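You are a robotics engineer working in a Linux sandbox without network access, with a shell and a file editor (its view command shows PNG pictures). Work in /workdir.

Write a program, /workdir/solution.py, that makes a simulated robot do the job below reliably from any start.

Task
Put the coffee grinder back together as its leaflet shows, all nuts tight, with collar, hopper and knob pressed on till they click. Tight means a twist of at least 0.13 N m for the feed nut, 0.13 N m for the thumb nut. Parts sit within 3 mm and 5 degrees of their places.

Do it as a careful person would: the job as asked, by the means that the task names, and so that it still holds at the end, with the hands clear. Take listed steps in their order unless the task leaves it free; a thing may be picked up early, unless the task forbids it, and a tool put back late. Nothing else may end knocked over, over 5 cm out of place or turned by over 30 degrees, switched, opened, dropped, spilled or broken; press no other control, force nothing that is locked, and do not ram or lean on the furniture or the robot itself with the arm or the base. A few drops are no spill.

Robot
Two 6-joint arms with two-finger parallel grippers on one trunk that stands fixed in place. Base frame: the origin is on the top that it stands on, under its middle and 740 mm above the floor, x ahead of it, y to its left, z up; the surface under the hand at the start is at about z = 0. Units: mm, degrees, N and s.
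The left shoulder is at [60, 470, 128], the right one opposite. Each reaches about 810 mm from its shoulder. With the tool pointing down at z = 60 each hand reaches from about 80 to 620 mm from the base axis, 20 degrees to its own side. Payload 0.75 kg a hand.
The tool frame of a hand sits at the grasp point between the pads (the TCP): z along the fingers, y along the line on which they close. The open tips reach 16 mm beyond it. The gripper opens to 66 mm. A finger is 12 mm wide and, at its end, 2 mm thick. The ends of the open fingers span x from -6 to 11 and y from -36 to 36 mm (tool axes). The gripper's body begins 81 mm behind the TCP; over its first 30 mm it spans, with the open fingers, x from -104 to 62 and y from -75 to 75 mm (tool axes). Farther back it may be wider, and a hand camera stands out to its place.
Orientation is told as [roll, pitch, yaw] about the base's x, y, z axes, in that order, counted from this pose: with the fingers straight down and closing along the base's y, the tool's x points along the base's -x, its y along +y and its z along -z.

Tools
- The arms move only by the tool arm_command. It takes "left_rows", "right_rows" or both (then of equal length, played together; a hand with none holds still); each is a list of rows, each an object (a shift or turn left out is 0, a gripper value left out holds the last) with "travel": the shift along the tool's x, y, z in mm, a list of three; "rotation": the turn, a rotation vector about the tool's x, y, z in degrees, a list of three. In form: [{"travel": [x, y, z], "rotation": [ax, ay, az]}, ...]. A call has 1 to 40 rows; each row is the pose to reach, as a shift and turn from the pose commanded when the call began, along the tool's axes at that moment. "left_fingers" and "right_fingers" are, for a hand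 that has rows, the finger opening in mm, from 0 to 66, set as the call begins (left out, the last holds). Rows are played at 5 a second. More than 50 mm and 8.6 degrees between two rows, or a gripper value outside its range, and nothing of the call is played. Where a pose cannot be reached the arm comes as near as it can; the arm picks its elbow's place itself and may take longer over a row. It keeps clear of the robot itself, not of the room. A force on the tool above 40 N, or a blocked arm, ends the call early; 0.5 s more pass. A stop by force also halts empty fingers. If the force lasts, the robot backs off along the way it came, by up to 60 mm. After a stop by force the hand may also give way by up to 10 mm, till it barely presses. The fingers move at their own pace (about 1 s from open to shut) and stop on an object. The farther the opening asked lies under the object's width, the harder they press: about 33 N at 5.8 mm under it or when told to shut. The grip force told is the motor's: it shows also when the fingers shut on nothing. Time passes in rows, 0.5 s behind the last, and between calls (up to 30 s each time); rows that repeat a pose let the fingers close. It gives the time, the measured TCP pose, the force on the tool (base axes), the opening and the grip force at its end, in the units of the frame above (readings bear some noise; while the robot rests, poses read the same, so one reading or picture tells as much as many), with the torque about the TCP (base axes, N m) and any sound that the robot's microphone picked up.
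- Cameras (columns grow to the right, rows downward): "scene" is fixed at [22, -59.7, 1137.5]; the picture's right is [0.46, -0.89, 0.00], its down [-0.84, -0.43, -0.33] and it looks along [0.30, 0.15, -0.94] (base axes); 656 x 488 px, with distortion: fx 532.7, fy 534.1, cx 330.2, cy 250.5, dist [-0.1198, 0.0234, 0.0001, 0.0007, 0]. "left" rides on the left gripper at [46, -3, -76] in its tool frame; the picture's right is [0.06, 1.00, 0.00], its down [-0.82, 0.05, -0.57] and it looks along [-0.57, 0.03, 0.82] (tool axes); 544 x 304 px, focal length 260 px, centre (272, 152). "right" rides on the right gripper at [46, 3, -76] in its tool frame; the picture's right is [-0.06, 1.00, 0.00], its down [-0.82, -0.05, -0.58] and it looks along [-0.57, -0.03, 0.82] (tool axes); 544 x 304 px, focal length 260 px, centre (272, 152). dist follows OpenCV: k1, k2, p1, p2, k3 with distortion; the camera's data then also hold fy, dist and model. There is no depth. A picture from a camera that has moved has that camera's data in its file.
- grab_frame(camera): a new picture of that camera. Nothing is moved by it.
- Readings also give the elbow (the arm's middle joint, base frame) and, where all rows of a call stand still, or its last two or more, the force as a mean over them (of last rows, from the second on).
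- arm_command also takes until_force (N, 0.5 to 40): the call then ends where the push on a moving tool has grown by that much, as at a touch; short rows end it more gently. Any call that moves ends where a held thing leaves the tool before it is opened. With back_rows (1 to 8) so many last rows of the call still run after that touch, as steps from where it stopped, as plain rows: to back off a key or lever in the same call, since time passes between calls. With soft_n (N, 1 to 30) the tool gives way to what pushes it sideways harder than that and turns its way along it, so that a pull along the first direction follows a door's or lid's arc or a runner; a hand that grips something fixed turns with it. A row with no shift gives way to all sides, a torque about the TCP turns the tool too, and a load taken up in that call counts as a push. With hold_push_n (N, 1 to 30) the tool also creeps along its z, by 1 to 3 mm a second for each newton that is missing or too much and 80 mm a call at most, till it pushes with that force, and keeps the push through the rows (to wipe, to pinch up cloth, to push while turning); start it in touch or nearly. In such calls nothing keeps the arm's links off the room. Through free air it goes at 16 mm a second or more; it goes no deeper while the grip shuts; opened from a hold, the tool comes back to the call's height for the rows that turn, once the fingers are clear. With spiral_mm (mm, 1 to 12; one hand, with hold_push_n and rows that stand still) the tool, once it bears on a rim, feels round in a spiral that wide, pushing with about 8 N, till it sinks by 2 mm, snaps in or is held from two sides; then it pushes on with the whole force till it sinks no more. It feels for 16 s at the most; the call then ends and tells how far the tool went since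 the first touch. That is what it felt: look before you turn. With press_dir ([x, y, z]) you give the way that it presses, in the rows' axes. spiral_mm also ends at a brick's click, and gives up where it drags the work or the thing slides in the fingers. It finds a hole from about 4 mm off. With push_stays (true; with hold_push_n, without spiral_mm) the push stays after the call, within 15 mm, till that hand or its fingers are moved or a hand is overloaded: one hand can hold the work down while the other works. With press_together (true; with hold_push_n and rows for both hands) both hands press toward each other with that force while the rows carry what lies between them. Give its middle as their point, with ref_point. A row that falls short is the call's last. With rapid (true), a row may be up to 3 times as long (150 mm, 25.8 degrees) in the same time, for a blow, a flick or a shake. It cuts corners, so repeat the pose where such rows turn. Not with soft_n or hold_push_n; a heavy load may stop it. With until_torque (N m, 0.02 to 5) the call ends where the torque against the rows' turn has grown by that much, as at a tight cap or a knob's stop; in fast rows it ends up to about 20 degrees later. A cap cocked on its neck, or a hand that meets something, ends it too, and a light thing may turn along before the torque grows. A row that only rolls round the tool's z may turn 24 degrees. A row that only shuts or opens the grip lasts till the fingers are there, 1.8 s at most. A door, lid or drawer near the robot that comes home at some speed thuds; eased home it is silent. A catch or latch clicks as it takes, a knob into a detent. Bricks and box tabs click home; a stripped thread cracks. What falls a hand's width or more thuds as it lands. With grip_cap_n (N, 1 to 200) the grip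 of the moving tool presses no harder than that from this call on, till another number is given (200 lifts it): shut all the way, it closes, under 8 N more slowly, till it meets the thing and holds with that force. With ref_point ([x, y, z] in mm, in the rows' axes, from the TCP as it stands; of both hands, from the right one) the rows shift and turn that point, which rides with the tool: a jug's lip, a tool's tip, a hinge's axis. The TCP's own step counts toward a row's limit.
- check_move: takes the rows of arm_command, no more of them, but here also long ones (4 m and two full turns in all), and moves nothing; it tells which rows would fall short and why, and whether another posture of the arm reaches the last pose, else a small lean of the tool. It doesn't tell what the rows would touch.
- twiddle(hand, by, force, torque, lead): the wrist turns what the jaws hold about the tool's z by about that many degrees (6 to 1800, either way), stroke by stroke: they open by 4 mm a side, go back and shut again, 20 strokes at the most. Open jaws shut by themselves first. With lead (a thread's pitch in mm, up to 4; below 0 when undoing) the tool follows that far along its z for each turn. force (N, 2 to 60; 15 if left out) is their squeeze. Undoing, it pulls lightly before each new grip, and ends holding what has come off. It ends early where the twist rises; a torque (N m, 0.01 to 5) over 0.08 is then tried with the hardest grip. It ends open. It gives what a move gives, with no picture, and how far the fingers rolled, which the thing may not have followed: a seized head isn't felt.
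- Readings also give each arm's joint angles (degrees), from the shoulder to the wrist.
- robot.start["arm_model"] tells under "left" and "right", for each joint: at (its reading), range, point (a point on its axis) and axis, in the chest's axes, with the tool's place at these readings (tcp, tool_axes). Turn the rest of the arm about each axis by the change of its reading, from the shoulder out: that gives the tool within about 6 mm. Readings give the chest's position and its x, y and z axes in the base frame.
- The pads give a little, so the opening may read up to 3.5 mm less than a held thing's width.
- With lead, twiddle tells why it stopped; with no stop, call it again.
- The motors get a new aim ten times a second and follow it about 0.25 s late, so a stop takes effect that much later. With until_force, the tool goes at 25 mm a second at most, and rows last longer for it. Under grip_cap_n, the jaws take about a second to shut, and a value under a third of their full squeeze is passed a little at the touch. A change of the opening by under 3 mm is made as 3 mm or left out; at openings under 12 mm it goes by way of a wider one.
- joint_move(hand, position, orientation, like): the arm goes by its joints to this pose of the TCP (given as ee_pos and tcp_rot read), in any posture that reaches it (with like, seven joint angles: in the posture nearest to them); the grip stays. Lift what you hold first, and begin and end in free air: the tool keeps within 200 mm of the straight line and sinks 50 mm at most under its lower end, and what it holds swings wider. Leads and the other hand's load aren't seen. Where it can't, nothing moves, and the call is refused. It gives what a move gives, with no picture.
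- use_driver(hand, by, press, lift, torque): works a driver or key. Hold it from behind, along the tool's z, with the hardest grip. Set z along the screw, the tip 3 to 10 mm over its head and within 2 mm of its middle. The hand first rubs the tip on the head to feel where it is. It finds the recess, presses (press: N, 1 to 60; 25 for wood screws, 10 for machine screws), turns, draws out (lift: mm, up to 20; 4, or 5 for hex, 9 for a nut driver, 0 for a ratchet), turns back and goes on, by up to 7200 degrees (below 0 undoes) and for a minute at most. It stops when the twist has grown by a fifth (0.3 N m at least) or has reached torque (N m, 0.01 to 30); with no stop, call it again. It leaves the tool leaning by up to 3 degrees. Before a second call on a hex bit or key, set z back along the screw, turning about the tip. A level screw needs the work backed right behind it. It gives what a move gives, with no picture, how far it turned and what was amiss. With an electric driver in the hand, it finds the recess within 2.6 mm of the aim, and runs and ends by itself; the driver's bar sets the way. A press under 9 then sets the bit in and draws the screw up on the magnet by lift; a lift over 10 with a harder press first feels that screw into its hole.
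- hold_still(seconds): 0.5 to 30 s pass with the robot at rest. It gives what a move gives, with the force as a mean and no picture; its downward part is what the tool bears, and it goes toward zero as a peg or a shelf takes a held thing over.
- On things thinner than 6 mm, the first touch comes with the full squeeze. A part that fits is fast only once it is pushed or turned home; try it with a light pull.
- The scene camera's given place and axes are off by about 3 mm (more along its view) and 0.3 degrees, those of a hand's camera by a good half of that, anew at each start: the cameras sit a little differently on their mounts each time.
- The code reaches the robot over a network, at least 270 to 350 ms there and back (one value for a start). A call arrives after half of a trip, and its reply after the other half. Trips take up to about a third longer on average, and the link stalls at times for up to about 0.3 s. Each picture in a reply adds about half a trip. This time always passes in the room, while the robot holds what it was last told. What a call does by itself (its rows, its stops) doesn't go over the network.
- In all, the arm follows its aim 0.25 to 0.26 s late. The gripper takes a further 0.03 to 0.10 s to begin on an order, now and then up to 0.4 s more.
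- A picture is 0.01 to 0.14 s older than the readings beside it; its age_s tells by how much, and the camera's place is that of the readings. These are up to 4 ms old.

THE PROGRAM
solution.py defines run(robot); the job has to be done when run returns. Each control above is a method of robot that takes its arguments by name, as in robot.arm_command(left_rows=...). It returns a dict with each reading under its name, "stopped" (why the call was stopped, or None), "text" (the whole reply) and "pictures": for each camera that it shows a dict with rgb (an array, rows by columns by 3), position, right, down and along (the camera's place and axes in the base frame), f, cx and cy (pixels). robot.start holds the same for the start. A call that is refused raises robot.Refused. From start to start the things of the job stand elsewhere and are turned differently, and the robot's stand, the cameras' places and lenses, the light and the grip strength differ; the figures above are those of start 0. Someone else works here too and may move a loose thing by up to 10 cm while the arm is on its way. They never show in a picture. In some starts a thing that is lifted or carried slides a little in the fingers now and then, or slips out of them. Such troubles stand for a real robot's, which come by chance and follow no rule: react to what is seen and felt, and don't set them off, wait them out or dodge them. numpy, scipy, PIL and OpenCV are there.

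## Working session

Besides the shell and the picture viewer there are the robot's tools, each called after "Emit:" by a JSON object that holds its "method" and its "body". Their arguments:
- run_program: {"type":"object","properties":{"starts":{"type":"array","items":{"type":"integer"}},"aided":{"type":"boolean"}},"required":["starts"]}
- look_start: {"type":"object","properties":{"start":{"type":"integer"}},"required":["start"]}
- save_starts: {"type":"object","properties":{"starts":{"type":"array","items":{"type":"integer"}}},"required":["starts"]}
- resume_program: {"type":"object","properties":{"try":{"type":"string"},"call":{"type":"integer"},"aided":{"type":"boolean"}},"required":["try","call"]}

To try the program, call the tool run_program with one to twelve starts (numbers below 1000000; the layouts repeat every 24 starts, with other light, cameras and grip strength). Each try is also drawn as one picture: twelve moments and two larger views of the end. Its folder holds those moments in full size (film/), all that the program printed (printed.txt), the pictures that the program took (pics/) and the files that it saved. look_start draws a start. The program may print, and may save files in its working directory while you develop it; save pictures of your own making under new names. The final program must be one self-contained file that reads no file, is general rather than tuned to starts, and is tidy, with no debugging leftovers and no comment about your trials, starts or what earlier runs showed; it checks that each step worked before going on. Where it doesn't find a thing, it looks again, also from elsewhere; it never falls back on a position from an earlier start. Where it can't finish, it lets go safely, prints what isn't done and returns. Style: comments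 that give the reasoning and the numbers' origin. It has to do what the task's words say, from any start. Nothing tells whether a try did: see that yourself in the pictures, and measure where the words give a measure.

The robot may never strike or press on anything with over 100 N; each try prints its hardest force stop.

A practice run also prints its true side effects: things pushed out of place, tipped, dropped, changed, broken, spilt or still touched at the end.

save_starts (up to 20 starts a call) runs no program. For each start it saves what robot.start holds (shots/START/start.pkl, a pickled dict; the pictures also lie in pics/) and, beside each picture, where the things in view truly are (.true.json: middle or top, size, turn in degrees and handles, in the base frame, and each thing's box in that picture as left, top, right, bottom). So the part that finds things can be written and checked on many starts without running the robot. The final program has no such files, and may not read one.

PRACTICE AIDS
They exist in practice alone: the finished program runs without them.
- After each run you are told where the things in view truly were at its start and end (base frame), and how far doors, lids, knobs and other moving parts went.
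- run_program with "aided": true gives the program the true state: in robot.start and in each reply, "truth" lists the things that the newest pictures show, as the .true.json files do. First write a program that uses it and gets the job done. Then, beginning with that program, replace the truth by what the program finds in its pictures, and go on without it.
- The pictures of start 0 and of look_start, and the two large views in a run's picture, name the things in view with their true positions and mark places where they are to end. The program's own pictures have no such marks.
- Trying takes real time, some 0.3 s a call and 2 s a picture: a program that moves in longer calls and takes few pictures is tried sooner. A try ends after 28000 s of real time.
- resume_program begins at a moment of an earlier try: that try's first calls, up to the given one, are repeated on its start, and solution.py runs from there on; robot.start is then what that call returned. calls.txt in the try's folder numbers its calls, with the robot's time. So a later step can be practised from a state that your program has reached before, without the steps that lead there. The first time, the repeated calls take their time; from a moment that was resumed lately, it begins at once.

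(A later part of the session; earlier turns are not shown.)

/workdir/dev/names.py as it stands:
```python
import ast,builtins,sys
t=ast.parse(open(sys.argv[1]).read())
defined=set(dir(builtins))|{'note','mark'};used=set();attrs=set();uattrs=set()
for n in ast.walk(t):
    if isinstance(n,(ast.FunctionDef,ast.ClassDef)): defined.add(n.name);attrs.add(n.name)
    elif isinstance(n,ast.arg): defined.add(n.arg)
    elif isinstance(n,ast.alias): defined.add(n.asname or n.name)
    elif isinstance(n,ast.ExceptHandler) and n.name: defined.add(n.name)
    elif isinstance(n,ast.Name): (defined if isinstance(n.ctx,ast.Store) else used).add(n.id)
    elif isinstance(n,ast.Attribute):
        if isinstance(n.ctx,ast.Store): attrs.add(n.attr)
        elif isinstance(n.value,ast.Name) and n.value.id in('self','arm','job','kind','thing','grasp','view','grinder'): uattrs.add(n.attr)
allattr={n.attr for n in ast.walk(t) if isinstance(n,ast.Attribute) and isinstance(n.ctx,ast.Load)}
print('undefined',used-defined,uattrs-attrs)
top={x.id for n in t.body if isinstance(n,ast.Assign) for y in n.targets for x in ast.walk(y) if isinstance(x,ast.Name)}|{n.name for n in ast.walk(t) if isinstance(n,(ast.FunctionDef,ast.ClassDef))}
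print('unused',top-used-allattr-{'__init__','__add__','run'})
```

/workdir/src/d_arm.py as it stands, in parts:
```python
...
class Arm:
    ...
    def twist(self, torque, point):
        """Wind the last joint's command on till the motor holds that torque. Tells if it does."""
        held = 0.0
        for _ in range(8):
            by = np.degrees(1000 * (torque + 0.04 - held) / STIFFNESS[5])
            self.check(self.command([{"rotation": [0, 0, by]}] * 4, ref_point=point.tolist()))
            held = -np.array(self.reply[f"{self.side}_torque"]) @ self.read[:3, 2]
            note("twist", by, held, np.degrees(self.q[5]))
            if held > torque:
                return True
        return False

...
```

```bash
cd /workdir && cat src/f_parts.py src/h_plan.py src/c_room.py
```

```text
# --------------------------------------------------------------------- parts
# All sizes were measured by fitting these outlines to close pictures from several sides.
# A part's frame has its origin under its foot, as it stands in the grinder. The grinder's
# frame lies on the table under the tower's axis, with x to its front.

PLATE_TOP, CHAMBER_FLOOR, TOWER_TOP, STUD_TOP, SHAFT_TOP = 14.0, 125.0, 143.0, 175.0, 155.0
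STUDS = [tuple(42 * level(a)[:2]) for a in (60, 180, 300)]
SOCKET, PIN, BRACKET, CUP_MARK = (98, -58), (98, 58), (78, 0), (90, 0)
PLATE_MIDDLE, PLATE_HALF = np.array([34.25, 0, 0]), np.array([90.25, 76])
PLATE_CORNERS = [PLATE_MIDDLE + (*PLATE_HALF * signs, PLATE_TOP)
                 for signs in ((-1, -1), (1, -1), (1, 1), (-1, 1))]
BASE = Shape(
    (0, 0, [(0, PLATE_TOP), (52, PLATE_TOP), (52, 125), (52, TOWER_TOP), (28.8, TOWER_TOP),
            (28.8, CHAMBER_FLOOR), (3.6, CHAMBER_FLOOR), (3.6, TOWER_TOP), (2.2, TOWER_TOP),
            (2.2, SHAFT_TOP), (0, SHAFT_TOP)]),
    *[(*stud, rod(2.9, TOWER_TOP, STUD_TOP)) for stud in STUDS],
    (*SOCKET, ring(10.1, 14.1, PLATE_TOP, 31.7)), (*PIN, rod(2.6, PLATE_TOP, 25)),
    (*BRACKET, ring(11.2, 17, 113, 121)),
    (*CUP_MARK, [(25.3, PLATE_TOP), (26.9, PLATE_TOP)]),
    lines=zip(PLATE_CORNERS, PLATE_CORNERS[1:] + PLATE_CORNERS[:1]))

# The base as an obstacle: the chamber's wall is a ring of posts.
BASE_CYLINDERS = (
    [(0, 0, 52, 0, CHAMBER_FLOOR), (0, 0, 3.6, 0, SHAFT_TOP), (*SOCKET, 14.1, 0, 31.7),
     (*PIN, 2.6, 0, 25), (*BRACKET, 17, 113, 121), (52, 0, 11, 110, 138)]
    + [(*40.4 * level(a)[:2], 11.6, 0, TOWER_TOP) for a in range(0, 360, 15)]
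    + [(*stud, 2.9, 0, STUD_TOP) for stud in STUDS])

# Redness, blueness and brightness, as logarithms over the table's; measured.
COLOURS = {"brass": (0.2, -0.75, -0.4), "red": (0.85, -0.07, -0.4), "steel": (0, 0.02, -0.1),
           "black": (0, 0.02, -0.8), "blue": (-0.23, 0.38, -0.55), "cream": (0.05, -0.11, -0.1),
           "wood": (0.22, -0.19, -0.55), "orange": (0.6, -0.69, -0.33)}


class Kind:
    """A sort of part: its shape and colour, where the fingers take it (height on its
    axis, and its width there) and where in the grinder each of that sort belongs."""

    def __init__(self, name, outline, colour, grip, seats, more=()):
        self.name, self.colour = name, np.array(COLOURS[colour])
        hue = self.colour[:2] if np.linalg.norm(self.colour[:2]) > 0.25 else None
        self.shape = Shape((0, 0, outline), *more, hue=hue)
        self.grip_height, self.grip_width = grip
        self.seats = [upright(*seat) for seat in seats]
        self.round = not more
        self.usual_tilt = 90 if name == "thumb nut" else 0
        self.rests = self.find_rests()

    def find_rests(self):
        """The tilts (0 upright, 180 upside down) at which it stays lying: where its centre
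        of mass is lower than at the tilts round about."""
        corners = np.array(self.shape.pieces[0][2], float)
        inside = np.array([(r, z) for r in np.arange(0.25, 36, 0.5) for z in np.arange(0.25, 70, 0.5)
                           if cv2.pointPolygonTest(corners.astype(np.float32), (r, z), False) > 0])
        self.centre = np.average(inside[:, 1], weights=inside[:, 0])
        t = np.radians(np.arange(-1, 182))[:, None]
        high = (corners[:, 0] * np.abs(np.sin(t)) + (self.centre - corners[:, 1]) * np.cos(t)).max(1)
        rests = np.flatnonzero((high[1:-1] < high[:-2]) & (high[1:-1] < high[2:])).tolist()
        # A plain ring looks the same on either end.
        return rests[:-1] if len(corners) == 4 else rests


WASHER = Kind("thrust washer", ring(4.2, 12.7, 0, 8), "brass", (6.2, 25.4), [(0, 0, CHAMBER_FLOOR)])
CARRIER = Kind("burr carrier", [(4.1, 0), (26, 0), (26, 3.6), (8.1, 3.6), (8.1, 12.4), (4.1, 12.4)],
               "red", (9.6, 16.2), [(0, 0, 133)])
BURR = Kind("lower burr", [(9.3, 0), (24, 0), (24, 8), (9.3, 7.5)],
            "steel", (6.4, 48), [(0, 0, 136.6)])
FEED_NUT = Kind("feed nut", [(0, 0), (11.3, 0), (11.3, 2.6), (9.4, 2.6), (9.4, 21), (4.9, 25.2),
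                             (0, 25.2)], "black", (13.5, 18.8), [(0, 0, 145.4)])
SPRING = Kind("die spring", ring(4, 5.8, 0, 14.5), "blue", (9.5, 11.6),
              [(*stud, TOWER_TOP) for stud in STUDS])
HOLDER = Kind("upper burr holder", [(12.8, 0), (23, 0), (23, 12), (35.9, 12), (35.9, 18.6),
                                    (17.9, 19), (17.9, 34), (12.8, 34)],
              "black", (26.5, 35.8), [(0, 0, 147)],
              [(*stud, ring(3.5, 10.1, 12, 18.6)) for stud in STUDS])
THUMB_NUT = Kind("thumb nut", [(3.8, 0), (7.4, 0), (7.4, 13), (9.6, 15), (9.6, 26.8), (0, 26.8),
                               (0, 10), (3.8, 10)],
                 "brass", (21, 19.4), [(*stud, 165.6) for stud in STUDS])
COLLAR = Kind("grind collar", ring(18.4, 26.7, 0, 12.5), "red", (8.5, 53.4), [(0, 0, 166)])
HOPPER = Kind("hopper", [(9, 0), (12.4, 0), (12.4, 6.5), (30, 27.2), (30, 59.5), (26.7, 59.5),
                         (26.7, 30), (20.8, 30), (9, 7.5)], "cream", (48, 60), [(0, 0, 175)])
GUARD = Kind("bean guard", [(0, 0), (25.5, 0), (25.5, 2.6), (5.1, 7.2), (5.1, 21.7), (0, 21.7)],
             "steel", (15, 10.2), [(0, 0, 205)])
LID = Kind("hopper lid", [(0, 0), (25.1, 0), (25.1, 5.7), (30.4, 5.7), (30.4, 10.7), (28.9, 12.3),
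                          (7.4, 15.8), (7.4, 17.8), (10, 17.8), (10, 26.7), (8, 28.8), (0, 28.8)],
           "wood", (22.5, 20), [(0, 0, 228.8)])
BRUSH = Kind("brush", [(0, 0), (8.9, 0), (8.9, 37), (6.9, 40), (6.9, 48.5), (8.3, 66), (0, 66)],
             "wood", (31, 17.8), [(*SOCKET, PLATE_TOP)])
KNOB = Kind("knob", [(0, 0), (12.8, 0), (12.8, 16.7), (11.1, 19), (0, 19)],
            "orange", (11, 25.6), [(*PIN, PLATE_TOP)])
SPOUT = Kind("spout", [(0, 0), (9.4, 0), (9.4, 25.7), (14, 25.7), (14, 39.6), (12, 41.6), (0, 41.6)],
             "brass", (34, 28), [(*BRACKET, 95.3)])
CUP = Kind("dosing cup", [(0, 0), (25.5, 0), (26.9, 1.6), (26.9, 54.7), (25.8, 54.7), (25.8, 3.8),
                          (24.3, 2.3), (0, 2.3)], "steel", (38, 53.8), [(*CUP_MARK, PLATE_TOP)])
# In the leaflet's order.
KINDS = (WASHER, CARRIER, BURR, FEED_NUT, SPRING, HOLDER, THUMB_NUT, COLLAR, HOPPER, GUARD, LID,
         BRUSH, KNOB, SPOUT, CUP)
STEPS = [(kind, seat) for kind in KINDS for seat in kind.seats]
NUTS, PRESSED = (FEED_NUT, THUMB_NUT), (COLLAR, HOPPER, KNOB)
# How far above its seat a part has to start, to be clear of what it goes over or into.
ENTRY = {WASHER: 30, CARRIER: 22, BURR: 8.8, FEED_NUT: 9.6, SPRING: 32, HOLDER: 16,
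         THUMB_NUT: 9.4, COLLAR: 15, HOPPER: 12, GUARD: 29.5, LID: 8, BRUSH: 17.7, KNOB: 11,
         SPOUT: 25.7, CUP: 7}
# The fingers don't fit between the burr and the chamber's wall: it falls the last 4 mm.
REST = {BURR: 4, FEED_NUT: 6.6, THUMB_NUT: 5.8, COLLAR: 9, HOPPER: 7, KNOB: 7, GUARD: 8, LID: 4, BRUSH: 7, SPOUT: 5, CUP: 2}
for _kind in KINDS:
    _kind.entry, _kind.rest = ENTRY[_kind], REST.get(_kind, 0)
PITCH = 1.1  # of the threads, from how fast a nut sinks

# ------------------------------------------------------------------ planning

GRIP = np.array([3.7, 0.0, 13.0])  # the middle of the pads, 3 mm from their tips
NUT_GRIP = np.array([0.0, 0.0, 13.0])  # a nut has to lie on the axis that the wrist turns round


def merit(arm, poses, solids, width, enough=10.0):
    """How well the hand suits in all these poses, or -inf where it doesn't fit at all.

    Room counts up to enough; a stretched elbow or a joint near its end counts against it.
    """
    worst = np.inf
    for T in poses:
        q = arm.solve(T)
        if q is None:
            return -np.inf
        # The bigger balls stand for parts whose shape is known less well.
        balls = arm.balls(q, width, NO_LOAD) * [1, 1, 1, 1.3]
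        gap = solids.gaps(balls).min()
        if gap < 0 or (balls[:, 2] - balls[:, 3]).min() < 0.3:
            return -np.inf
        cramped = np.maximum(15 - np.degrees(np.minimum(q - LOWEST, HIGHEST - q)), 0).sum()
        twisted = np.degrees(abs(q[3]) + 0.3 * abs(q[5]))
        worst = min(worst, min(gap, enough) - 0.2 * cramped - 0.02 * twisted)
    return worst


class Grasp:
    """A way to take a thing: the hand's yaw and lean, and the point on the thing's axis."""

    def __init__(self, thing, yaw, lean, height, width):
        self.thing, self.yaw, self.lean, self.height, self.width = thing, yaw, lean, height, width
        self.first_yaw = heading(thing.pose[:3, 2])
        self.opening = min(66.0, width + 16)

    @property
    def tool(self):
        """The hand's pose; it follows the thing as that is measured anew."""
        thing, yaw = self.thing, self.yaw
        if 20 < thing.tilt < 160:
            yaw += wrap(heading(thing.pose[:3, 2]) - self.first_yaw, 180)
        R = tool_axes(yaw, self.lean)
        on_axis = thing.kind in NUTS and thing.tilt < 20 and not self.lean
        return pose(apply(thing.pose, [0, 0, self.height]) - R @ (NUT_GRIP if on_axis else GRIP), R)

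    @property
    def hold(self):
        """The thing's pose in the hand."""
        return inv(self.tool) @ self.thing.pose

    def backed(self, by=None):
        """The hand drawn back along its fingers; by default to where it takes its last look."""
        return self.tool @ pose((0, 0, -(by or 40 + self.thing.shape.height - self.height)))


def grasps(arm, thing, solids):
    """The ways in which the arm can take a loose thing, the best first."""
    kind, shape = thing.kind, thing.shape
    leans = (0, 12, -12, 24, -24, 36, -36, 45, 54)
    if thing.tilt < 20:
        ways = [(yaw, kind.grip_height, kind.grip_width) for yaw in range(0, 360, 15)]
    else:
        along = heading(thing.pose[:3, 2])
        ways = ([(along + k, kind.grip_height, kind.grip_width) for k in (0, 180)]
                + [(along + k, shape.height / 2, shape.height) for k in (90, 270)])
    found = []
    for (yaw, height, width), lean in itertools.product(ways, leans):
        grasp = Grasp(thing, yaw, lean, height, width)
        poses = [grasp.tool, grasp.backed(20), grasp.backed()]
        grasp.merit = merit(arm, poses, solids, grasp.opening)
        if grasp.merit == -np.inf and arm.solve(poses[0]) is not None:
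            grasp.opening = min(66.0, width + 7)
            grasp.merit = merit(arm, poses, solids, grasp.opening) - 6
        if grasp.merit > -np.inf:
            grasp.merit -= 0.1 * abs(lean)
            found.append(grasp)
    return sorted(found, key=lambda g: -g.merit)


def best_spin(arm, goal, hold, spins, way, solids, width):
    """Of a goal's spins about the upright, the one at which the hand suits best all along its
    way; way tells that from its pose at the goal. Returns the merit and the goal so spun."""
    best = -np.inf, None
    for spin in spins:
        spun = pose(goal[:3, 3], turn(spin * UP) @ goal[:3, :3])
        best = max(best, (merit(arm, way(spun @ inv(hold)), solids, width), spun), key=lambda b: b[0])
    return best


def best_rest(arm, kind, hold, width, spots, tilt, solids):
    """The merit and the pose of the best way to set a held part down on one of these spots,
    tilted by that much. Lying across the left arm's reach, it can be stood up best."""
    best = -np.inf, None
    for spot, bonus in spots:
        goal = resting(kind, spot, tilt, heading(spot - SHOULDER["left"][:2]) + 90)
        spins = (-20, 0, 20, 160, 180, 200) if tilt % 180 else range(0, 360, 20)
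        good, goal = best_spin(arm, goal, hold, spins, lambda T: [T, shifted(T, 30 * UP)],
                               solids, min(66, width + 10))
        best = max(best, (good + bonus, goal), key=lambda b: b[0])
    return best


def best_pair(options, rate):
    """The grasp that suits best together with what is to follow; rate tells that from a hold.

    Returns the sum of both merits, the grasp and what rate gave.
    """
    best, known = (-np.inf, None, None), {}
    for grasp in options:
        hold = grasp.hold
        # A round thing is held alike whenever its axis lies alike in the hand.
        key = tuple(np.round(hold[:3, 2 if grasp.thing.kind.round else slice(3)].ravel(), 1))
        if key not in known and grasp.merit + 10 > best[0]:
            known[key] = rate(hold, grasp.width)
            best = max(best, (grasp.merit + known[key][0], grasp, known[key][1]), key=lambda b: b[0])
    return best


def shadow(poses, width):
    """The room that the hand takes in these poses, as far as loose things reach up."""
    balls = np.vstack([moved(T, hand_balls(width)) for T in poses])
    return Solids([(x, y, r, z - r - 10, 200) for x, y, z, r in balls if z - r < 90])


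def aligned(goal, hold, tool, round_part=True):
    """A goal pose of a held part, spun about its own axis so that the hand is turned as in
    that pose of the tool. A part with three ears may be spun by thirds only."""
    M = goal[:3, :3].T @ tool[:3, :3] @ hold[:3, :3]
    spin = np.degrees(np.arctan2(M[1, 0] - M[0, 1], M[0, 0] + M[1, 1]))
    return goal @ upright(0, 0, 0, spin if round_part else spin - wrap(spin, 120))


def way_out(kind, tool):
    """The shift that takes the opened hand clear of a part in its seat."""
    return -45 * tool[:3, 2] if kind in (SPOUT, CUP) else 45 * UP


def way_in(kind, grinder, tool):
    """The hand's poses on a part's way to its seat, and on its own way out."""
    if kind is CUP:  # the spout hangs over its place
        shifts = [11 * UP + 45 * grinder.pose[:3, 0], 11 * UP, 0 * UP]
    else:
        # The collar and the hopper come in over the thumb nuts.
        first = {BURR: 29, HOLDER: 34, COLLAR: 36, HOPPER: 27}.get(kind, kind.entry + 11)
        shifts = np.outer([first, first / 2, kind.rest if kind is BURR else 0], UP)
    if kind in (SPOUT, CUP):
        shifts = [*shifts, way_out(kind, tool)]
    return [shifted(tool, by) for by in shifts]

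# ----------------------------------------------------------------- obstacles
# The robot is a cloud of balls (rows of x, y, z, radius); the room is upright cylinders
# (rows of x, y, radius, bottom, top) and boxes (pose of the middle, half sizes).


def ball_grid(xs, ys, zs, radius):
    return np.array([(x, y, z, radius) for x in xs for y in ys for z in zs], float)


# A finger's cross-sections along the tool's z: (z, x from, x to, y from, y to, ball).
FINGER_SECTIONS = ((15.5, -1.4, 8.8, 0, 2, 1), (11, -3, 9.6, 0.4, 4, 1.5),
                   (5, -5, 10.7, 1, 7, 2), (-2, -8, 12, 1.8, 10.5, 3),
                   (-10, -11, 13.5, 2.6, 14.5, 4), (-19, -14.5, 15.5, 3.5, 19, 5),
                   (-30, -18.5, 20, 4.7, 21, 6), (-43, -24, 27, 6, 24, 8),
                   (-57, -26, 30, 6, 26, 9), (-72, -26, 24, 6, 28, 10))
FINGER_BALLS = np.vstack([ball_grid(np.linspace(x0 + r, x1 - r, 4), (y0 + r, y1 - r), [z], r)
                          for z, x0, x1, y0, y1, r in FINGER_SECTIONS])
# The body, after the robot's data: rail, camera, the block across from it, motor.
BODY_BALLS = np.vstack([ball_grid([-10, 10], np.linspace(-58, 58, 6), [-97], 18),
                        ball_grid([44], [-6, 6], [-92], 19),
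                        ball_grid([-86, -64, -42], [-10, 10], [-100, -116], 20),
                        ball_grid([0], [0], [-125, -160, -195], 38)])


def hand_balls(width):
    fingers = [(FINGER_BALLS + [0, width / 2, 0, 0]) * [1, side, 1, 1] for side in (-1, 1)]
    return np.vstack(fingers + [BODY_BALLS])


def moved(T, balls):
    return np.column_stack([apply(T, balls[:, :3]), balls[:, 3]])


# The scene camera's pole with its foot, and the two arms' feet.
STAND = [(0, 0, 55, 0, 120), (0, 0, 30, 0, 1200)] + [
    (*p[:2], radius, 0, top) for p in SHOULDER.values() for radius, top in ((108, 80), (65, 170))]


class Solids:
    def __init__(self, cylinders=(), boxes=()):
        self.cylinders = np.array(cylinders, float).reshape(-1, 5)
        self.boxes = list(boxes)

    def __add__(self, other):
        return Solids(np.vstack([self.cylinders, other.cylinders]), self.boxes + other.boxes)

    def gaps(self, balls):
        """Each ball's distance to the nearest solid, below zero where they overlap."""
        gap = np.full(len(balls), 500.0)
        if len(self.cylinders):
            x, y, radius, bottom, top = self.cylinders.T
            out = np.hypot(balls[:, :1] - x, balls[:, 1:2] - y) - radius
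            up = np.maximum(bottom - balls[:, 2:3], balls[:, 2:3] - top)
            gap = np.where((out > 0) & (up > 0), np.hypot(out, up), np.maximum(out, up)).min(1)
        for T, half in self.boxes:
            d = np.abs((balls[:, :3] - T[:3, 3]) @ T[:3, :3]) - half
            gap = np.minimum(gap, np.linalg.norm(np.maximum(d, 0), axis=1)
                             + np.minimum(d.max(1), 0))
        return gap - balls[:, 3]
```

```bash
cd /workdir && cat src/g_find.py src/e_shape.py
```

```text
# ------------------------------------------------------------ finding things


class Thing:
    """A part somewhere in the room."""

    def __init__(self, kind, T):
        self.kind, self.shape, self.pose = kind, kind.shape, T

    @property
    def middle(self):
        return apply(self.pose, [0, 0, self.shape.height / 2])

    @property
    def tilt(self):
        return angle_between(self.pose[:3, 2], UP)

    @property
    def screen(self):
        return self.shape, self.pose

    def overlaps(self, other):
        return (np.linalg.norm((self.middle - other.middle)[:2])
                < 0.8 * (self.shape.radius + other.shape.radius))

    def cylinders(self):
        """Upright cylinders round it."""
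        if self.tilt < 10:
            return self.shape.cylinders(self.pose)
        points = apply(self.pose, self.shape.rims[0])
        return [(*self.middle[:2], np.hypot(*(points - self.middle)[:, :2].T).max(),
                 points[:, 2].min(), points[:, 2].max())]


class Grinder:
    """The base with what has been put on it; the parts' poses are in its own frame."""

    def __init__(self, T):
        self.pose, self.parts, self.shape = T, [], BASE

    @property
    def screen(self):
        return self.shape, self.pose

    def add(self, part):
        self.parts.append(part)
        x, y, z = part.pose[:3, 3]
        pieces = [(x + dx, y + dy, np.add(outline, [0, z])) for dx, dy, outline in part.shape.pieces]
        self.shape = Shape(*self.shape.pieces, *pieces, lines=BASE.lines)

    def solids(self, T=None):
        T = self.pose if T is None else T
        cylinders = [(*apply(T, [x, y, 0])[:2], *rest) for x, y, *rest in BASE_CYLINDERS]
        for part in self.parts:
            if part.kind is HOPPER:  # the fingers go into it, so its wall is a ring of posts
                x, y, z = apply(T, part.pose[:3, 3])
                cylinders += [(x, y, 28, z + 15, z + 30)] + [
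                    (*(x, y) + 28.4 * level(a)[:2], 2, z + 27, z + 59.5) for a in range(0, 360, 8)]
            else:
                cylinders += part.shape.cylinders(T @ part.pose)
        return Solids(cylinders, [(T @ pose(PLATE_MIDDLE), (*PLATE_HALF, PLATE_TOP))])


def resting(kind, where, tilt=0, yaw=0.0):
    """The pose of a part on the table with its middle over a point, its axis tilted by
    that much from upright toward the yaw."""
    T = pose(R=rot_z(np.radians(yaw)) @ rot_y(np.radians(tilt)))
    middle = apply(T, [0, 0, kind.shape.height / 2])
    return shifted(T, [where[0] - middle[0], where[1] - middle[1],
                       -apply(T, kind.shape.rims[0])[:, 2].min()])


class TableMap:
    """The table seen from above, fused from many pictures: what sticks up or shines in one
    is outvoted by the others. It holds colours (over the table's own) and edge density."""

    CELL = 3.0

    def __init__(self, views):
        self.xs, self.ys = np.arange(-30, 700, self.CELL), np.arange(-480, 780, self.CELL)
        cells = np.stack(np.meshgrid(self.xs, self.ys, [6.0], indexing="ij"), -1)[:, :, 0]
        self.cells = cells
        layers = np.full((len(views), *cells.shape[:2], 4), np.nan, np.float32)
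        for layer, view in zip(layers, views):
            uv, depth = view.project(cells)
            seen = (view.sees(uv.reshape(-1, 2), 4).reshape(depth.shape) & (depth > 50)
                    & (np.linalg.norm(cells - view.eye, axis=2) < 580))
            if seen.sum() > 50:
                colour = sample(view.smooth, uv)[seen]
                white = np.median(colour, 0)
                busy = cv2.GaussianBlur(np.linalg.norm(view.grain, axis=2), (0, 0), 2.5)
                layer[seen] = np.column_stack([colour / white, sample(busy, uv)[seen]])
        layers.sort(axis=0)
        self.count = np.isfinite(layers[..., 0]).sum(0)

        def quantile(share):
            rank = (self.count * share).astype(int)[None, :, :, None]
            return np.nan_to_num(np.take_along_axis(layers, rank, 0)[0])

        r, g, b = np.log(quantile(0.5)[..., :3] + 0.05).transpose(2, 0, 1)
        self.bright, self.yellow, self.hue = (r + g + b) / 3, r - b, np.dstack([r - g, b - g])
        self.busy = quantile(0.3)[..., 3]

    def disc(self, radius):
        size = 2 * int(radius / self.CELL) + 1
        return cv2.getStructuringElement(cv2.MORPH_ELLIPSE, (size, size))

    def taken(self):
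        """Cells with something on them: edges, and the small holes among these."""
        mask = (self.busy > 0.17).astype(np.uint8)
        _, labels, stats, _ = cv2.connectedComponentsWithStats(1 - mask, connectivity=4)
        return mask | (stats[labels, cv2.CC_STAT_AREA] * self.CELL ** 2 < 3000)

    def blobs(self):
        """Middles and radii of the round lumps in what is taken."""
        depth = cv2.GaussianBlur(cv2.distanceTransform(self.taken(), cv2.DIST_L2, 5), (0, 0), 1)
        peaks = np.argwhere((depth >= cv2.dilate(depth, self.disc(9))) & (depth > 1.2))
        found = []
        for i, j in sorted(peaks, key=lambda p: -depth[tuple(p)]):
            if all(np.linalg.norm(self.cells[i, j] - other) > 14 for other, _ in found):
                found.append((self.cells[i, j], (depth[i, j] + 0.5) * self.CELL))
        return found

    def room(self):
        """The tape's y, and what stands round the job's side of the table."""
        band = (self.xs > 200) & (self.xs < 480)
        tape = self.ys[np.convolve(np.median(self.yellow[band], 0), np.ones(6), "same").argmax()]
        # The left wall is brighter than the shadow at its foot.
        profile = np.median(self.bright[band], 0)
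        wall = self.ys[((np.roll(profile, -4) - profile) * (self.ys > 480))[:-4].argmax()]
        # The leaflets' white feet share one line.
        white = (self.bright > 0.17) & (self.yellow < 0.4) & (self.ys < wall)
        row = ((np.roll(white, -3, 0) & ~white).sum(1) * (self.xs > 400))[:-6].argmax() + 2
        feet = cv2.morphologyEx(white[row + 1:row + 5].any(0).astype(np.uint8), cv2.MORPH_CLOSE,
                                np.ones((13, 1))).ravel()
        front = self.xs[row]
        boxes = [(pose((300, wall + 100, 400)), (900, 100, 900)),
                 (pose((front + 295, 0, 400)), (100, 900, 900)),  # the back wall
                 (pose((550, tape - 370, 0)), (400, 300, 170))]  # the other job's things
        for a, b in np.flatnonzero(np.diff(np.r_[0, feet, 0])).reshape(-1, 2):
            if (b - a) * self.CELL > 75 or a == 0:
                # A leaflet is 300 mm tall and leans back by 30 degrees.
                foot = pose((front, (self.ys[a] + self.ys[b - 1]) / 2, 0), rot_y(np.radians(28)))
                boxes.append((foot @ pose((60, 0, 150)), (60, (b - a) * self.CELL / 2 + 6, 155)))
        return tape, Solids(STAND, boxes)

    def plate(self):
        """Middle and turn of the best dark oblong of the plate's size. Its border counts
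        most, as the tower hides part of the rest."""
        mask = ((self.bright < -0.4) & (self.count > 1)).astype(np.float32)
        for shoulder in SHOULDER.values():
            mask[np.linalg.norm((self.cells - shoulder)[..., :2], axis=2) < 125] = 0
        ticks = np.arange(-45, 46) * self.CELL
        flat = np.stack(np.meshgrid(ticks, ticks, indexing="ij"), -1)
        best = -np.inf, None, None
        for yaw in range(0, 180, 3):
            out = (np.abs(flat @ rot_z(np.radians(yaw))[:2, :2]) - PLATE_HALF).max(2)
            kernel = np.select([out < -15, out < 0, out < 15], [0.2, 1.0, -1.0])
            score = cv2.filter2D(mask, -1, kernel, borderType=cv2.BORDER_CONSTANT)
            best = max(best, (score.max(), self.cells.reshape(-1, 3)[score.argmax()], yaw),
                       key=lambda b: b[0])
        return best[1:]


def best_views(views, point, radius, screens, count):
    """The nearest pictures that show the place round a point."""
    ball = point + radius * np.vstack([np.eye(3)[:2], -np.eye(3)[:2], UP])
    ranked = []
    for view in views:
        uv, depth = view.project(ball)
        shows = view.sees(uv) & (depth > 40)
        for shape, T in screens:
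            if shows.any():
                shows &= np.isinf(shape.hits(apply(inv(T), view.eye), apply(inv(T), ball)))
        if shows.sum() >= 3:
            ranked.append((np.linalg.norm(view.eye - point) / shows.sum(), view))
    return [view for _, view in sorted(ranked, key=lambda r: r[0])[:count]]


def off_colour(kind, T, views):
    """How far a part's pixels are from its colour; 1 is as far as light and gleam take them."""
    colours = [np.ones((1, 3))]
    for view in views:
        uv, _ = view.project(apply(T, kind.shape.body))
        uv = uv[view.sees(uv)]
        if len(uv):
            colours.append(sample(view.smooth, uv[None])[0] / view.arm.white)
    r, g, b = np.log(np.vstack(colours) + 0.05).T
    off = np.median([r - g, b - g, (r + g + b) / 3], axis=1) - kind.colour
    return np.hypot(np.hypot(*off[:2]) / (0.04 + 0.25 * np.hypot(*kind.colour[:2])), off[2] / 0.4)


def find_base(table, views, shape):
    middle, yaw = table.plate()
    near = best_views(views, middle + 60 * UP, 70, (), 10)
    if not near:
        raise Failed("the grinder's base is not to be seen")
    poses = [upright(*middle[:2], 0, yaw + back + k) @ pose(-PLATE_MIDDLE)
             for back in (0, 180) for k in (-6, -3, 0, 3, 6)]
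    T, score = search(shape, poses, near, grid(21, 3))
    if score < 0.2:
        raise Failed("the grinder's base is not to be seen")
    return fit(shape, T, near, (5, 5, 0, 0, 0, 2))[0]


def identify(kind, point, tilts, views, screens):
    """The best pose of such a part round a point, and how well edges and colour suit."""
    shape = kind.shape
    # The map is that of the table's level, so a tall thing's lump lies off its foot.
    shifts = grid(8 + 0.3 * shape.height, 1.5 if shape.radius < 20 else 2)
    best = -np.inf, None
    for tilt in tilts:
        yaws = range(0, 360, 15) if tilt % 180 else [0] if kind.round else range(0, 120, 10)
        T, score = search(shape, [resting(kind, point, tilt, yaw) for yaw in yaws], views, shifts, screens)
        # Where the pictures leave doubt, a part rests as it was laid out.
        score -= 0.2 * max(off_colour(kind, T, views) - 1, 0) + 0.06 * (tilt != kind.usual_tilt)
        best = max(best, (score, T), key=lambda b: b[0])
    return best


def find_parts(table, lumps, wanted, views, screens, fallen=False):
    """Share the lumps out among the wanted kinds so that they match best in sum."""
    sites = []  # per place, each kind's (score, pose) there
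    for point, radius in lumps:
        near = best_views(views, point + 5 * UP, 0.7 * radius, screens, 6)
        hues = table.hue[np.linalg.norm(table.cells - point, axis=2) < radius]
        for kind in dict.fromkeys(wanted) if near else ():
            shape = kind.shape
            # Blur and shadow make a lump about 8 mm wider than its thing.
            suits = fallen or abs(radius - 8 - shape.radius) < 7 + 0.25 * shape.height
            if suits and (shape.hue is None or (hues @ shape.hue).max() > 0.15 * shape.hue @ shape.hue):
                score, T = identify(kind, point, kind.rests if fallen else [kind.usual_tilt], near, screens)
                if score > 0.25:
                    sites.append((score, Thing(kind, T)))
    # Matches that overlap are rivals for one place, that of the best of them.
    places, scores, things = [], np.zeros((len(sites) + 1, len(wanted))), {}
    for score, thing in sorted(sites, key=lambda m: -m[0]):
        row = next((i for i, other in enumerate(places) if thing.overlaps(other)), len(places))
        if row == len(places):
            places.append(thing)
        for column, kind in enumerate(wanted):
            if kind is thing.kind and score > scores[row, column]:
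                scores[row, column], things[row, column] = score, thing
    return [things[pair] for pair in zip(*linear_sum_assignment(-scores)) if pair in things]


def refine(arms, views, base, things):
    """Better the arms' errors, and the things' poses with them, from the edges of things
    whose shapes are known and which rest on the table."""
    items = [base] + things
    own = len(ERROR_SPREAD)
    spread = np.tile(ERROR_SPREAD, len(arms))
    x = np.concatenate([arm.errors for arm in arms])
    for reach in (4, 3, 2, 1.5, 1.5):
        slopes = []
        for nudge in 1e-3 * np.eye(own):
            set_all_errors(arms, views, x + np.tile(nudge, len(arms)))
            slopes.append([view.camera for view in views])
        set_all_errors(arms, views, x)
        # The unknowns: the errors, then each thing's shift in x and y and its turn about z.
        H = np.diag(np.r_[spread, np.full(3 * len(items), 20.0)] ** -2.0)
        g = np.r_[-x / spread ** 2, np.zeros(3 * len(items))]
        for view, nudged in zip(views, np.swapaxes(slopes, 0, 1)):
            moves = nudged @ inv(view.camera)
            first = own * arms.index(view.arm)
            for k, item in enumerate(items):
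                at = item.pose[:3, 3]
                if np.linalg.norm(view.eye - at) > 480:
                    continue
                rows = edge_rows(view, item.shape, item.pose, reach, [base.screen] if k else [])
                if len(rows) < 15 or rows[:, 7].mean() < 0.4:
                    continue
                h, b, _ = normal_equations(rows[:, :6], *rows[:, 6:].T, reach, np.repeat([1.5, 0.3], 3))
                # However sharp, a picture is no surer than the arm's pose: 0.3 mm, 0.08 degrees.
                damp = np.linalg.inv(np.eye(6) / 3 + h * np.repeat([0.3, 0.08], 3) ** 2)
                h, b = damp @ h, damp @ b
                M = np.zeros((6, len(g)))
                M[:3, first:first + own] = -(moves[:, :3] @ np.r_[at, 1] - at).T / 1e-3
                M[3:, first:first + own] = -turn_of(moves[:, :3, :3]).T / 1e-3
                M[[0, 1, 5], len(x) + 3 * k + np.arange(3)] = 1
                weight = 1 / (1 + b @ np.linalg.solve(h + 0.01 * np.eye(6), b) / 12)
                H += weight * M.T @ h @ M
                g += weight * M.T @ b
        step = np.linalg.solve(H, g)
        x = x + step[:len(x)]
        for item, (dx, dy, yaw) in zip(items, step[len(x):].reshape(-1, 3)):
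            item.pose = pose(item.pose[:3, 3] + [dx, dy, 0], turn(yaw * UP) @ item.pose[:3, :3])
    set_all_errors(arms, views, x)

# -------------------------------------------------------------------- shapes


class Shape:
    """Turned pieces, each (x, y, outline): the outline's corners are (radius, height),
    counter-clockwise. Straight edges, each a pair of ends, may be added, and a hue."""

    def __init__(self, *pieces, lines=(), hue=None):
        self.pieces, self.lines, self.hue = pieces, tuple(lines), hue
        faces, points, tangents, outward = [], [], [], []
        for x, y, outline in pieces:
            a = np.array(outline, float)
            b = np.roll(a, -1, axis=0)
            normals = unit((b - a)[:, ::-1] * [1, -1])
            faces += [(x, y, *p, *q, *n) for p, q, n in zip(a, b, normals) if p[0] or q[0]]
            for (radius, z), n in zip(a, unit(normals + np.roll(normals, 1, axis=0))):
                if radius:
                    t = np.linspace(0, 2 * np.pi, int(12 + 1.5 * radius), endpoint=False)
                    out = np.column_stack([np.cos(t), np.sin(t), 0 * t])
                    points.append([x, y, z] + radius * out)
                    tangents.append(np.cross(UP, out))
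                    outward.append(n[0] * out + n[1] * UP)
        for a, b in np.array(self.lines, float).reshape(-1, 2, 3):
            t = np.linspace(0.08, 0.92, 2 + int(np.linalg.norm(b - a) / 7))
            points.append(a + np.outer(t, b - a))
            tangents.append(np.tile(unit(b - a), (len(t), 1)))
            outward.append(np.tile(UP, (len(t), 1)))
        self.faces = np.array(faces)
        self.rims = tuple(np.vstack(rows) for rows in (points, tangents, outward))
        # Points inside the body, a little behind the middle of each face.
        self.body = np.array([[x, y, (z0 + z1) / 2 - nz] + ((r0 + r1) / 2 - nr) * level(a)
                              for x, y, r0, z0, r1, z1, nr, nz in faces
                              for a in np.arange(0, 360, 6000 / (1 + (r0 + r1) * np.hypot(
                                  r1 - r0, z1 - z0)) + 15)])
        self.radius = np.hypot(*self.rims[0][:, :2].T).max()
        self.height = self.rims[0][:, 2].max()

    def cylinders(self, T):
        """Upright cylinders round the shape as it stands: one for each outer face."""
        return [(*apply(T, [x, y, 0])[:2], max(r0, r1), T[2, 3] + z0, T[2, 3] + z1)
                for x, y, r0, z0, r1, z1, nr, _ in self.faces if nr > 0]

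    def hits(self, starts, ends):
        """For each segment, the share of its length at which it first meets the shape
        (inf where it doesn't)."""
        x, y, r0, z0, r1, z1 = self.faces[:, :6].T
        # Every face is a cone; a flat one is given a hundredth of a millimetre of height.
        rise = np.where(z1 == z0, 0.01, z1 - z0)
        slope = (r1 - r0) / rise
        starts = np.broadcast_to(starts, np.shape(ends))
        px, py, pz = starts[:, :1] - x, starts[:, 1:2] - y, starts[:, 2:] - z0
        dx, dy, dz = (ends - starts).T[:, :, None]
        r, dr = r0 + slope * pz, slope * dz
        a, b = dx ** 2 + dy ** 2 - dr ** 2, px * dx + py * dy - r * dr
        first = np.full(a.shape, np.inf)
        with np.errstate(invalid="ignore", divide="ignore"):
            root = np.sqrt(b ** 2 - a * (px ** 2 + py ** 2 - r ** 2))
            for t in ((-b - root) / a, (-b + root) / a):
                share = (pz + t * dz) / rise
                first = np.where((t > 0) & (t < 1) & (share >= 0) & (share <= 1) & (t < first),
                                 t, first)
        return first.min(1)

    def edges(self, eye):
        """Points and directions of the edges that show from there: rims and silhouettes."""
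        points, tangents, outward = ([rows] for rows in self.rims)
        for x, y, r0, z0, r1, z1, nr, nz in self.faces[self.faces[:, 6] > 0.3]:
            # The silhouette lies where the face's normal is square to the line of sight.
            c = (r0 - nz * (eye[2] - z0) / nr) / np.hypot(eye[0] - x, eye[1] - y)
            count = int(np.hypot(r1 - r0, z1 - z0) ** 0.7 / 1.5)
            if abs(c) < 1 and count:
                t = (np.arange(count)[:, None] + 0.5) / count
                for side in (-1, 1):
                    out = level(heading(eye[:2] - [x, y]) + side * np.degrees(np.arccos(c)))
                    along = (r1 - r0) * out + (z1 - z0) * UP
                    points.append([x, y, z0] + r0 * out + t * along)
                    tangents.append(np.tile(unit(along), (count, 1)))
                    outward.append(np.tile(nr * out + nz * UP, (count, 1)))
        points, tangents, outward = map(np.vstack, (points, tangents, outward))
        shows = np.isinf(self.hits(eye, points + 0.2 * outward))
        return points[shows], tangents[shows]


def rod(radius, bottom, top):
    return [(0, bottom), (radius, bottom), (radius, top), (0, top)]


def ring(bore, radius, bottom, top):
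    return [(bore, bottom), (radius, bottom), (radius, top), (bore, top)]


# ------------------------------------------------------- shapes in pictures


def outline_in(view, shape, T, screens=()):
    """A posed shape's visible edge points, their pixels and their normals there.

    screens are other (shape, pose) that may stand in the way.
    """
    points, tangents = shape.edges(apply(inv(T), view.eye))
    points, tangents = apply(T, points), tangents @ T[:3, :3].T
    uv, depth = view.project(points)
    keep = (depth > 30) & view.sees(uv)
    for other, at in screens:
        if keep.any():
            back = inv(at)
            near = points[keep] + 0.5 * unit(view.eye - points[keep])
            keep[keep] = np.isinf(other.hits(apply(back, view.eye), apply(back, near)))
    points, uv = points[keep], uv[keep]
    along = view.project(points + 0.1 * tangents[keep])[0] - uv
    return points, uv, unit(along[:, ::-1] * [-1, 1])


def agreement(view, shape, T, shifts, screens=()):
    """For each shift of a posed shape, how many of its edge points lie on a like-turned
    edge of the picture (clutter cancels out), and how many there are."""
    points, uv, normal = outline_in(view, shape, T, screens)
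    if not len(uv):
        return np.zeros(len(shifts)), 0
    doubled = np.column_stack([normal[:, 0] ** 2 - normal[:, 1] ** 2, 2 * normal.prod(1)])
    pixels = view.project(points + shifts[:, None])[0]
    total = np.einsum("spk,pk->s", sample(view.grain, pixels), doubled)
    if shape.hue is not None:
        # Gleams and knurls make false edges, so the hue has to end at the contour, too.
        back = inv(T) @ view.camera
        misses = [np.isinf(shape.hits(back[:3, 3], apply(back, 2000 * view.rays(uv + k * normal))))
                  for k in (-1.5, 1.5)]
        outward = misses[1] * 1.0 - misses[0]
        contour = outward != 0
        if contour.any():
            step = 1.5 * (normal * outward[:, None])[contour]
            inner, outer = (np.clip(sample(view.hue, pixels[:, contour] + k * step) @ shape.hue
                                    / (shape.hue @ shape.hue), 0, 1) for k in (-1, 1))
            total = (total + len(uv) * (inner - outer).mean(1)) / 2
    return total, len(uv)


def grid(reach, step, axes=np.eye(3)[:2]):
    """Shifts that fill a disc in the plane of two axes."""
    ticks = np.arange(-(reach // step), reach // step + 1) * step
    flat = np.array([(a, b) for a in ticks for b in ticks if np.hypot(a, b) <= reach])
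    return flat @ axes


def search(shape, poses, views, shifts, screens=()):
    """Of these poses, each with these shifts, the one that agrees best, and its score."""
    best = -np.inf, poses[0]
    for T in poses:
        sums, counts = zip(*(agreement(view, shape, T, shifts, screens) for view in views))
        scores = sum(sums) / (sum(counts) + 10)
        best = max(best, (scores.max(), shifted(T, shifts[scores.argmax()])), key=lambda b: b[0])
    return best[1], best[0]


def nearest_edges(view, uv, normal, reach):
    """How far along each normal the picture's edge lies, and how clear it is (0 to 1)."""
    steps = np.arange(-reach - 1, reach + 1.01, 0.5)
    across = uv[:, None] + normal[:, None] * steps[:, None]
    tangent = normal[:, None, ::-1] * [-1, 1]
    colours = sum(sample(view.smooth, across + k * tangent) for k in (-1.2, 0, 1.2)) / 3
    slope = np.linalg.norm(colours[:, 2:] - colours[:, :-2], axis=2)
    # Grain makes slopes of 2 or so; a clear edge has 6 and more, and more in bright light.
    clear = slope ** 2 / (slope ** 2 + (4 + 0.025 * colours[:, 1:-1].mean(2)) ** 2)
    peak = (slope[:, 1:-1] >= slope[:, :-2]) & (slope[:, 1:-1] > slope[:, 2:])
    merit = peak * (clear * slope ** 0.3)[:, 1:-1] * np.exp(-(steps[2:-2] / reach) ** 2)
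    rows, k = np.arange(len(uv)), merit.argmax(1) + 1
    before, top, after = slope[rows, k - 1], slope[rows, k], slope[rows, k + 1]
    fine = np.clip((after - before) / (4 * np.maximum(2 * top - before - after, 1e-6)), -0.3, 0.3)
    return steps[k + 1] + fine, clear[rows, k] * (merit.max(1) > 0)


def edge_rows(view, shape, T, reach, screens=()):
    """Per edge point: the pixels that it moves across its edge for each shift (mm) and
    turn (degrees) of the shape, how far off the picture's edge lies, and how clear it is."""
    points, uv, normal = outline_in(view, shape, T, screens)
    if not len(uv):
        return np.zeros((0, 8))
    pull = np.column_stack([((view.project(points + 0.1 * axis)[0] - uv) * normal).sum(1) / 0.1
                            for axis in np.eye(3)])
    return np.column_stack([pull, np.radians(np.cross(points - T[:3, 3], pull)),
                            *nearest_edges(view, uv, normal, reach)])


def normal_equations(J, miss, clear, reach, spread, x=0.0):
    """Least squares over edge points that plays down strays; x is the way gone so far.

    Neighbouring points err alike, so each counts as if it were a whole pixel unsure.
    """
    step = np.zeros(J.shape[1])
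    for _ in range(4):
        weight = clear / (1 + ((miss - J @ step) / (0.4 * reach)) ** 2)
        H, g = J.T @ (J * weight[:, None]), J.T @ (weight * miss)
        step = np.linalg.solve(H + np.diag(spread ** -2.0), g - x / spread ** 2)
    return H, g, step


def fit(shape, T, views, spread, screens=(), axes=np.eye(3), reaches=(4, 3, 2, 1.5, 1.5)):
    """Move a shape from pose T till its edges lie on those of the pictures.

    spread is how far it may be off, in shifts (mm) and turns (degrees) along axes.
    Returns the pose, the share of its edges that were found, and the error left in each
    of these six.
    """
    spread = np.maximum(spread, 1e-3)
    x, start = np.zeros(6), T
    for reach in reaches:
        rows = np.vstack([edge_rows(view, shape, T, reach, screens) for view in views])
        J, miss, clear = np.hstack([rows[:, :3] @ axes, rows[:, 3:6] @ axes]), *rows[:, 6:].T
        H, _, step = normal_equations(J, miss, clear, reach, spread, x)
        x += step
        T = pose(start[:3, 3] + axes @ x[:3], turn(axes @ x[3:]) @ start[:3, :3])
    share = (clear * (np.abs(miss - J @ step) < 0.9)).sum() / (len(miss) + 5)
    return T, share, np.sqrt(np.diag(np.linalg.inv(H + np.diag(spread ** -2.0))))
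```

View /workdir/start0/pics/000_scene.png

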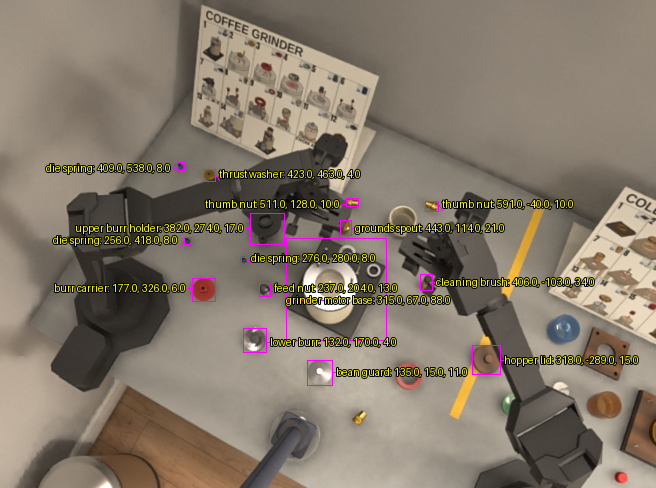

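```bash
cd /workdir && sed -i 's/held = -np.array(self.reply\[f"{self.side}_torque"\])/held = np.array(self.reply[f"{self.side}_torque"])/' src/d_arm.py && grep -n "held = " src/d_arm.py && python dev/build.py && python dev/names.py dev/prog.py; cat dev/lg.sh dev/m.py dev/rec.py dev/ed.py
```

```text
300:        held = 0.0
304:            held = np.array(self.reply[f"{self.side}_torque"]) @ self.read[:3, 2]
undefined set() {'CELL'}
unused set()
#!/bin/bash
# lg.sh RUN [grep pattern]
grep -E "${2:-.}" /workdir/runs/$1*/log.txt
import sys
from PIL import Image, ImageDraw
def mont(files,out='/tmp/a.png',cols=2,scale=1,rot=0,crop=None,label=True):
    ims=[]
    for f in files:
        i=Image.open(f).convert('RGB') if isinstance(f,str) else Image.fromarray(f)
        if rot: i=i.rotate(rot)
        if crop: i=i.crop(crop)
        i=i.resize((int(i.width*scale),int(i.height*scale)),Image.BICUBIC)
        if label and isinstance(f,str): ImageDraw.Draw(i).text((2,2),f.split('/')[-1],fill=(255,255,0))
        ims.append(i)
    w=max(i.width for i in ims);h=max(i.height for i in ims)
    rows=(len(ims)+cols-1)//cols
    M=Image.new('RGB',(w*cols,h*rows))
    for k,i in enumerate(ims): M.paste(i,((k%cols)*w,(k//cols)*h))
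    M.save(out)
"""Recording wrapper round the robot (development only)."""
import numpy as np
class Rec:
    def __init__(s,robot):
        s._r=robot;s.n=0;s.truth=None;s.Refused=robot.Refused;s.start=robot.start;s.f=open('replies.txt','w')
    def __getattr__(s,name):
        if name.startswith('_'): raise AttributeError(name)
        f=getattr(s._r,name)
        def call(**k):
            r=f(**k);s.n+=1
            if r.get('truth'): s.truth=r['truth']
            if name!='grab_frame':
                s.f.write(f"--- {s.n} {name} { {a:(len(b) if a.endswith('rows') else b) for a,b in k.items()} }\n{r['text']}\n");s.f.flush()
            return r
        return call
    def __getstate__(s): return {'n':s.n}
    def __setstate__(s,d): s.__dict__.update(d)
def edit(p,*pairs):
    p='/workdir/'+p;s=open(p).read()
    for a,b in zip(pairs[::2],pairs[1::2]):
        if isinstance(a,tuple):
            i=s.index(a[0]);j=s.index(a[1],i) if a[1] else len(s);s=s[:i]+b+s[j:]
        else:
            assert s.count(a)==1,(s.count(a),a);s=s.replace(a,b)
    open(p,'w').write(s)
```

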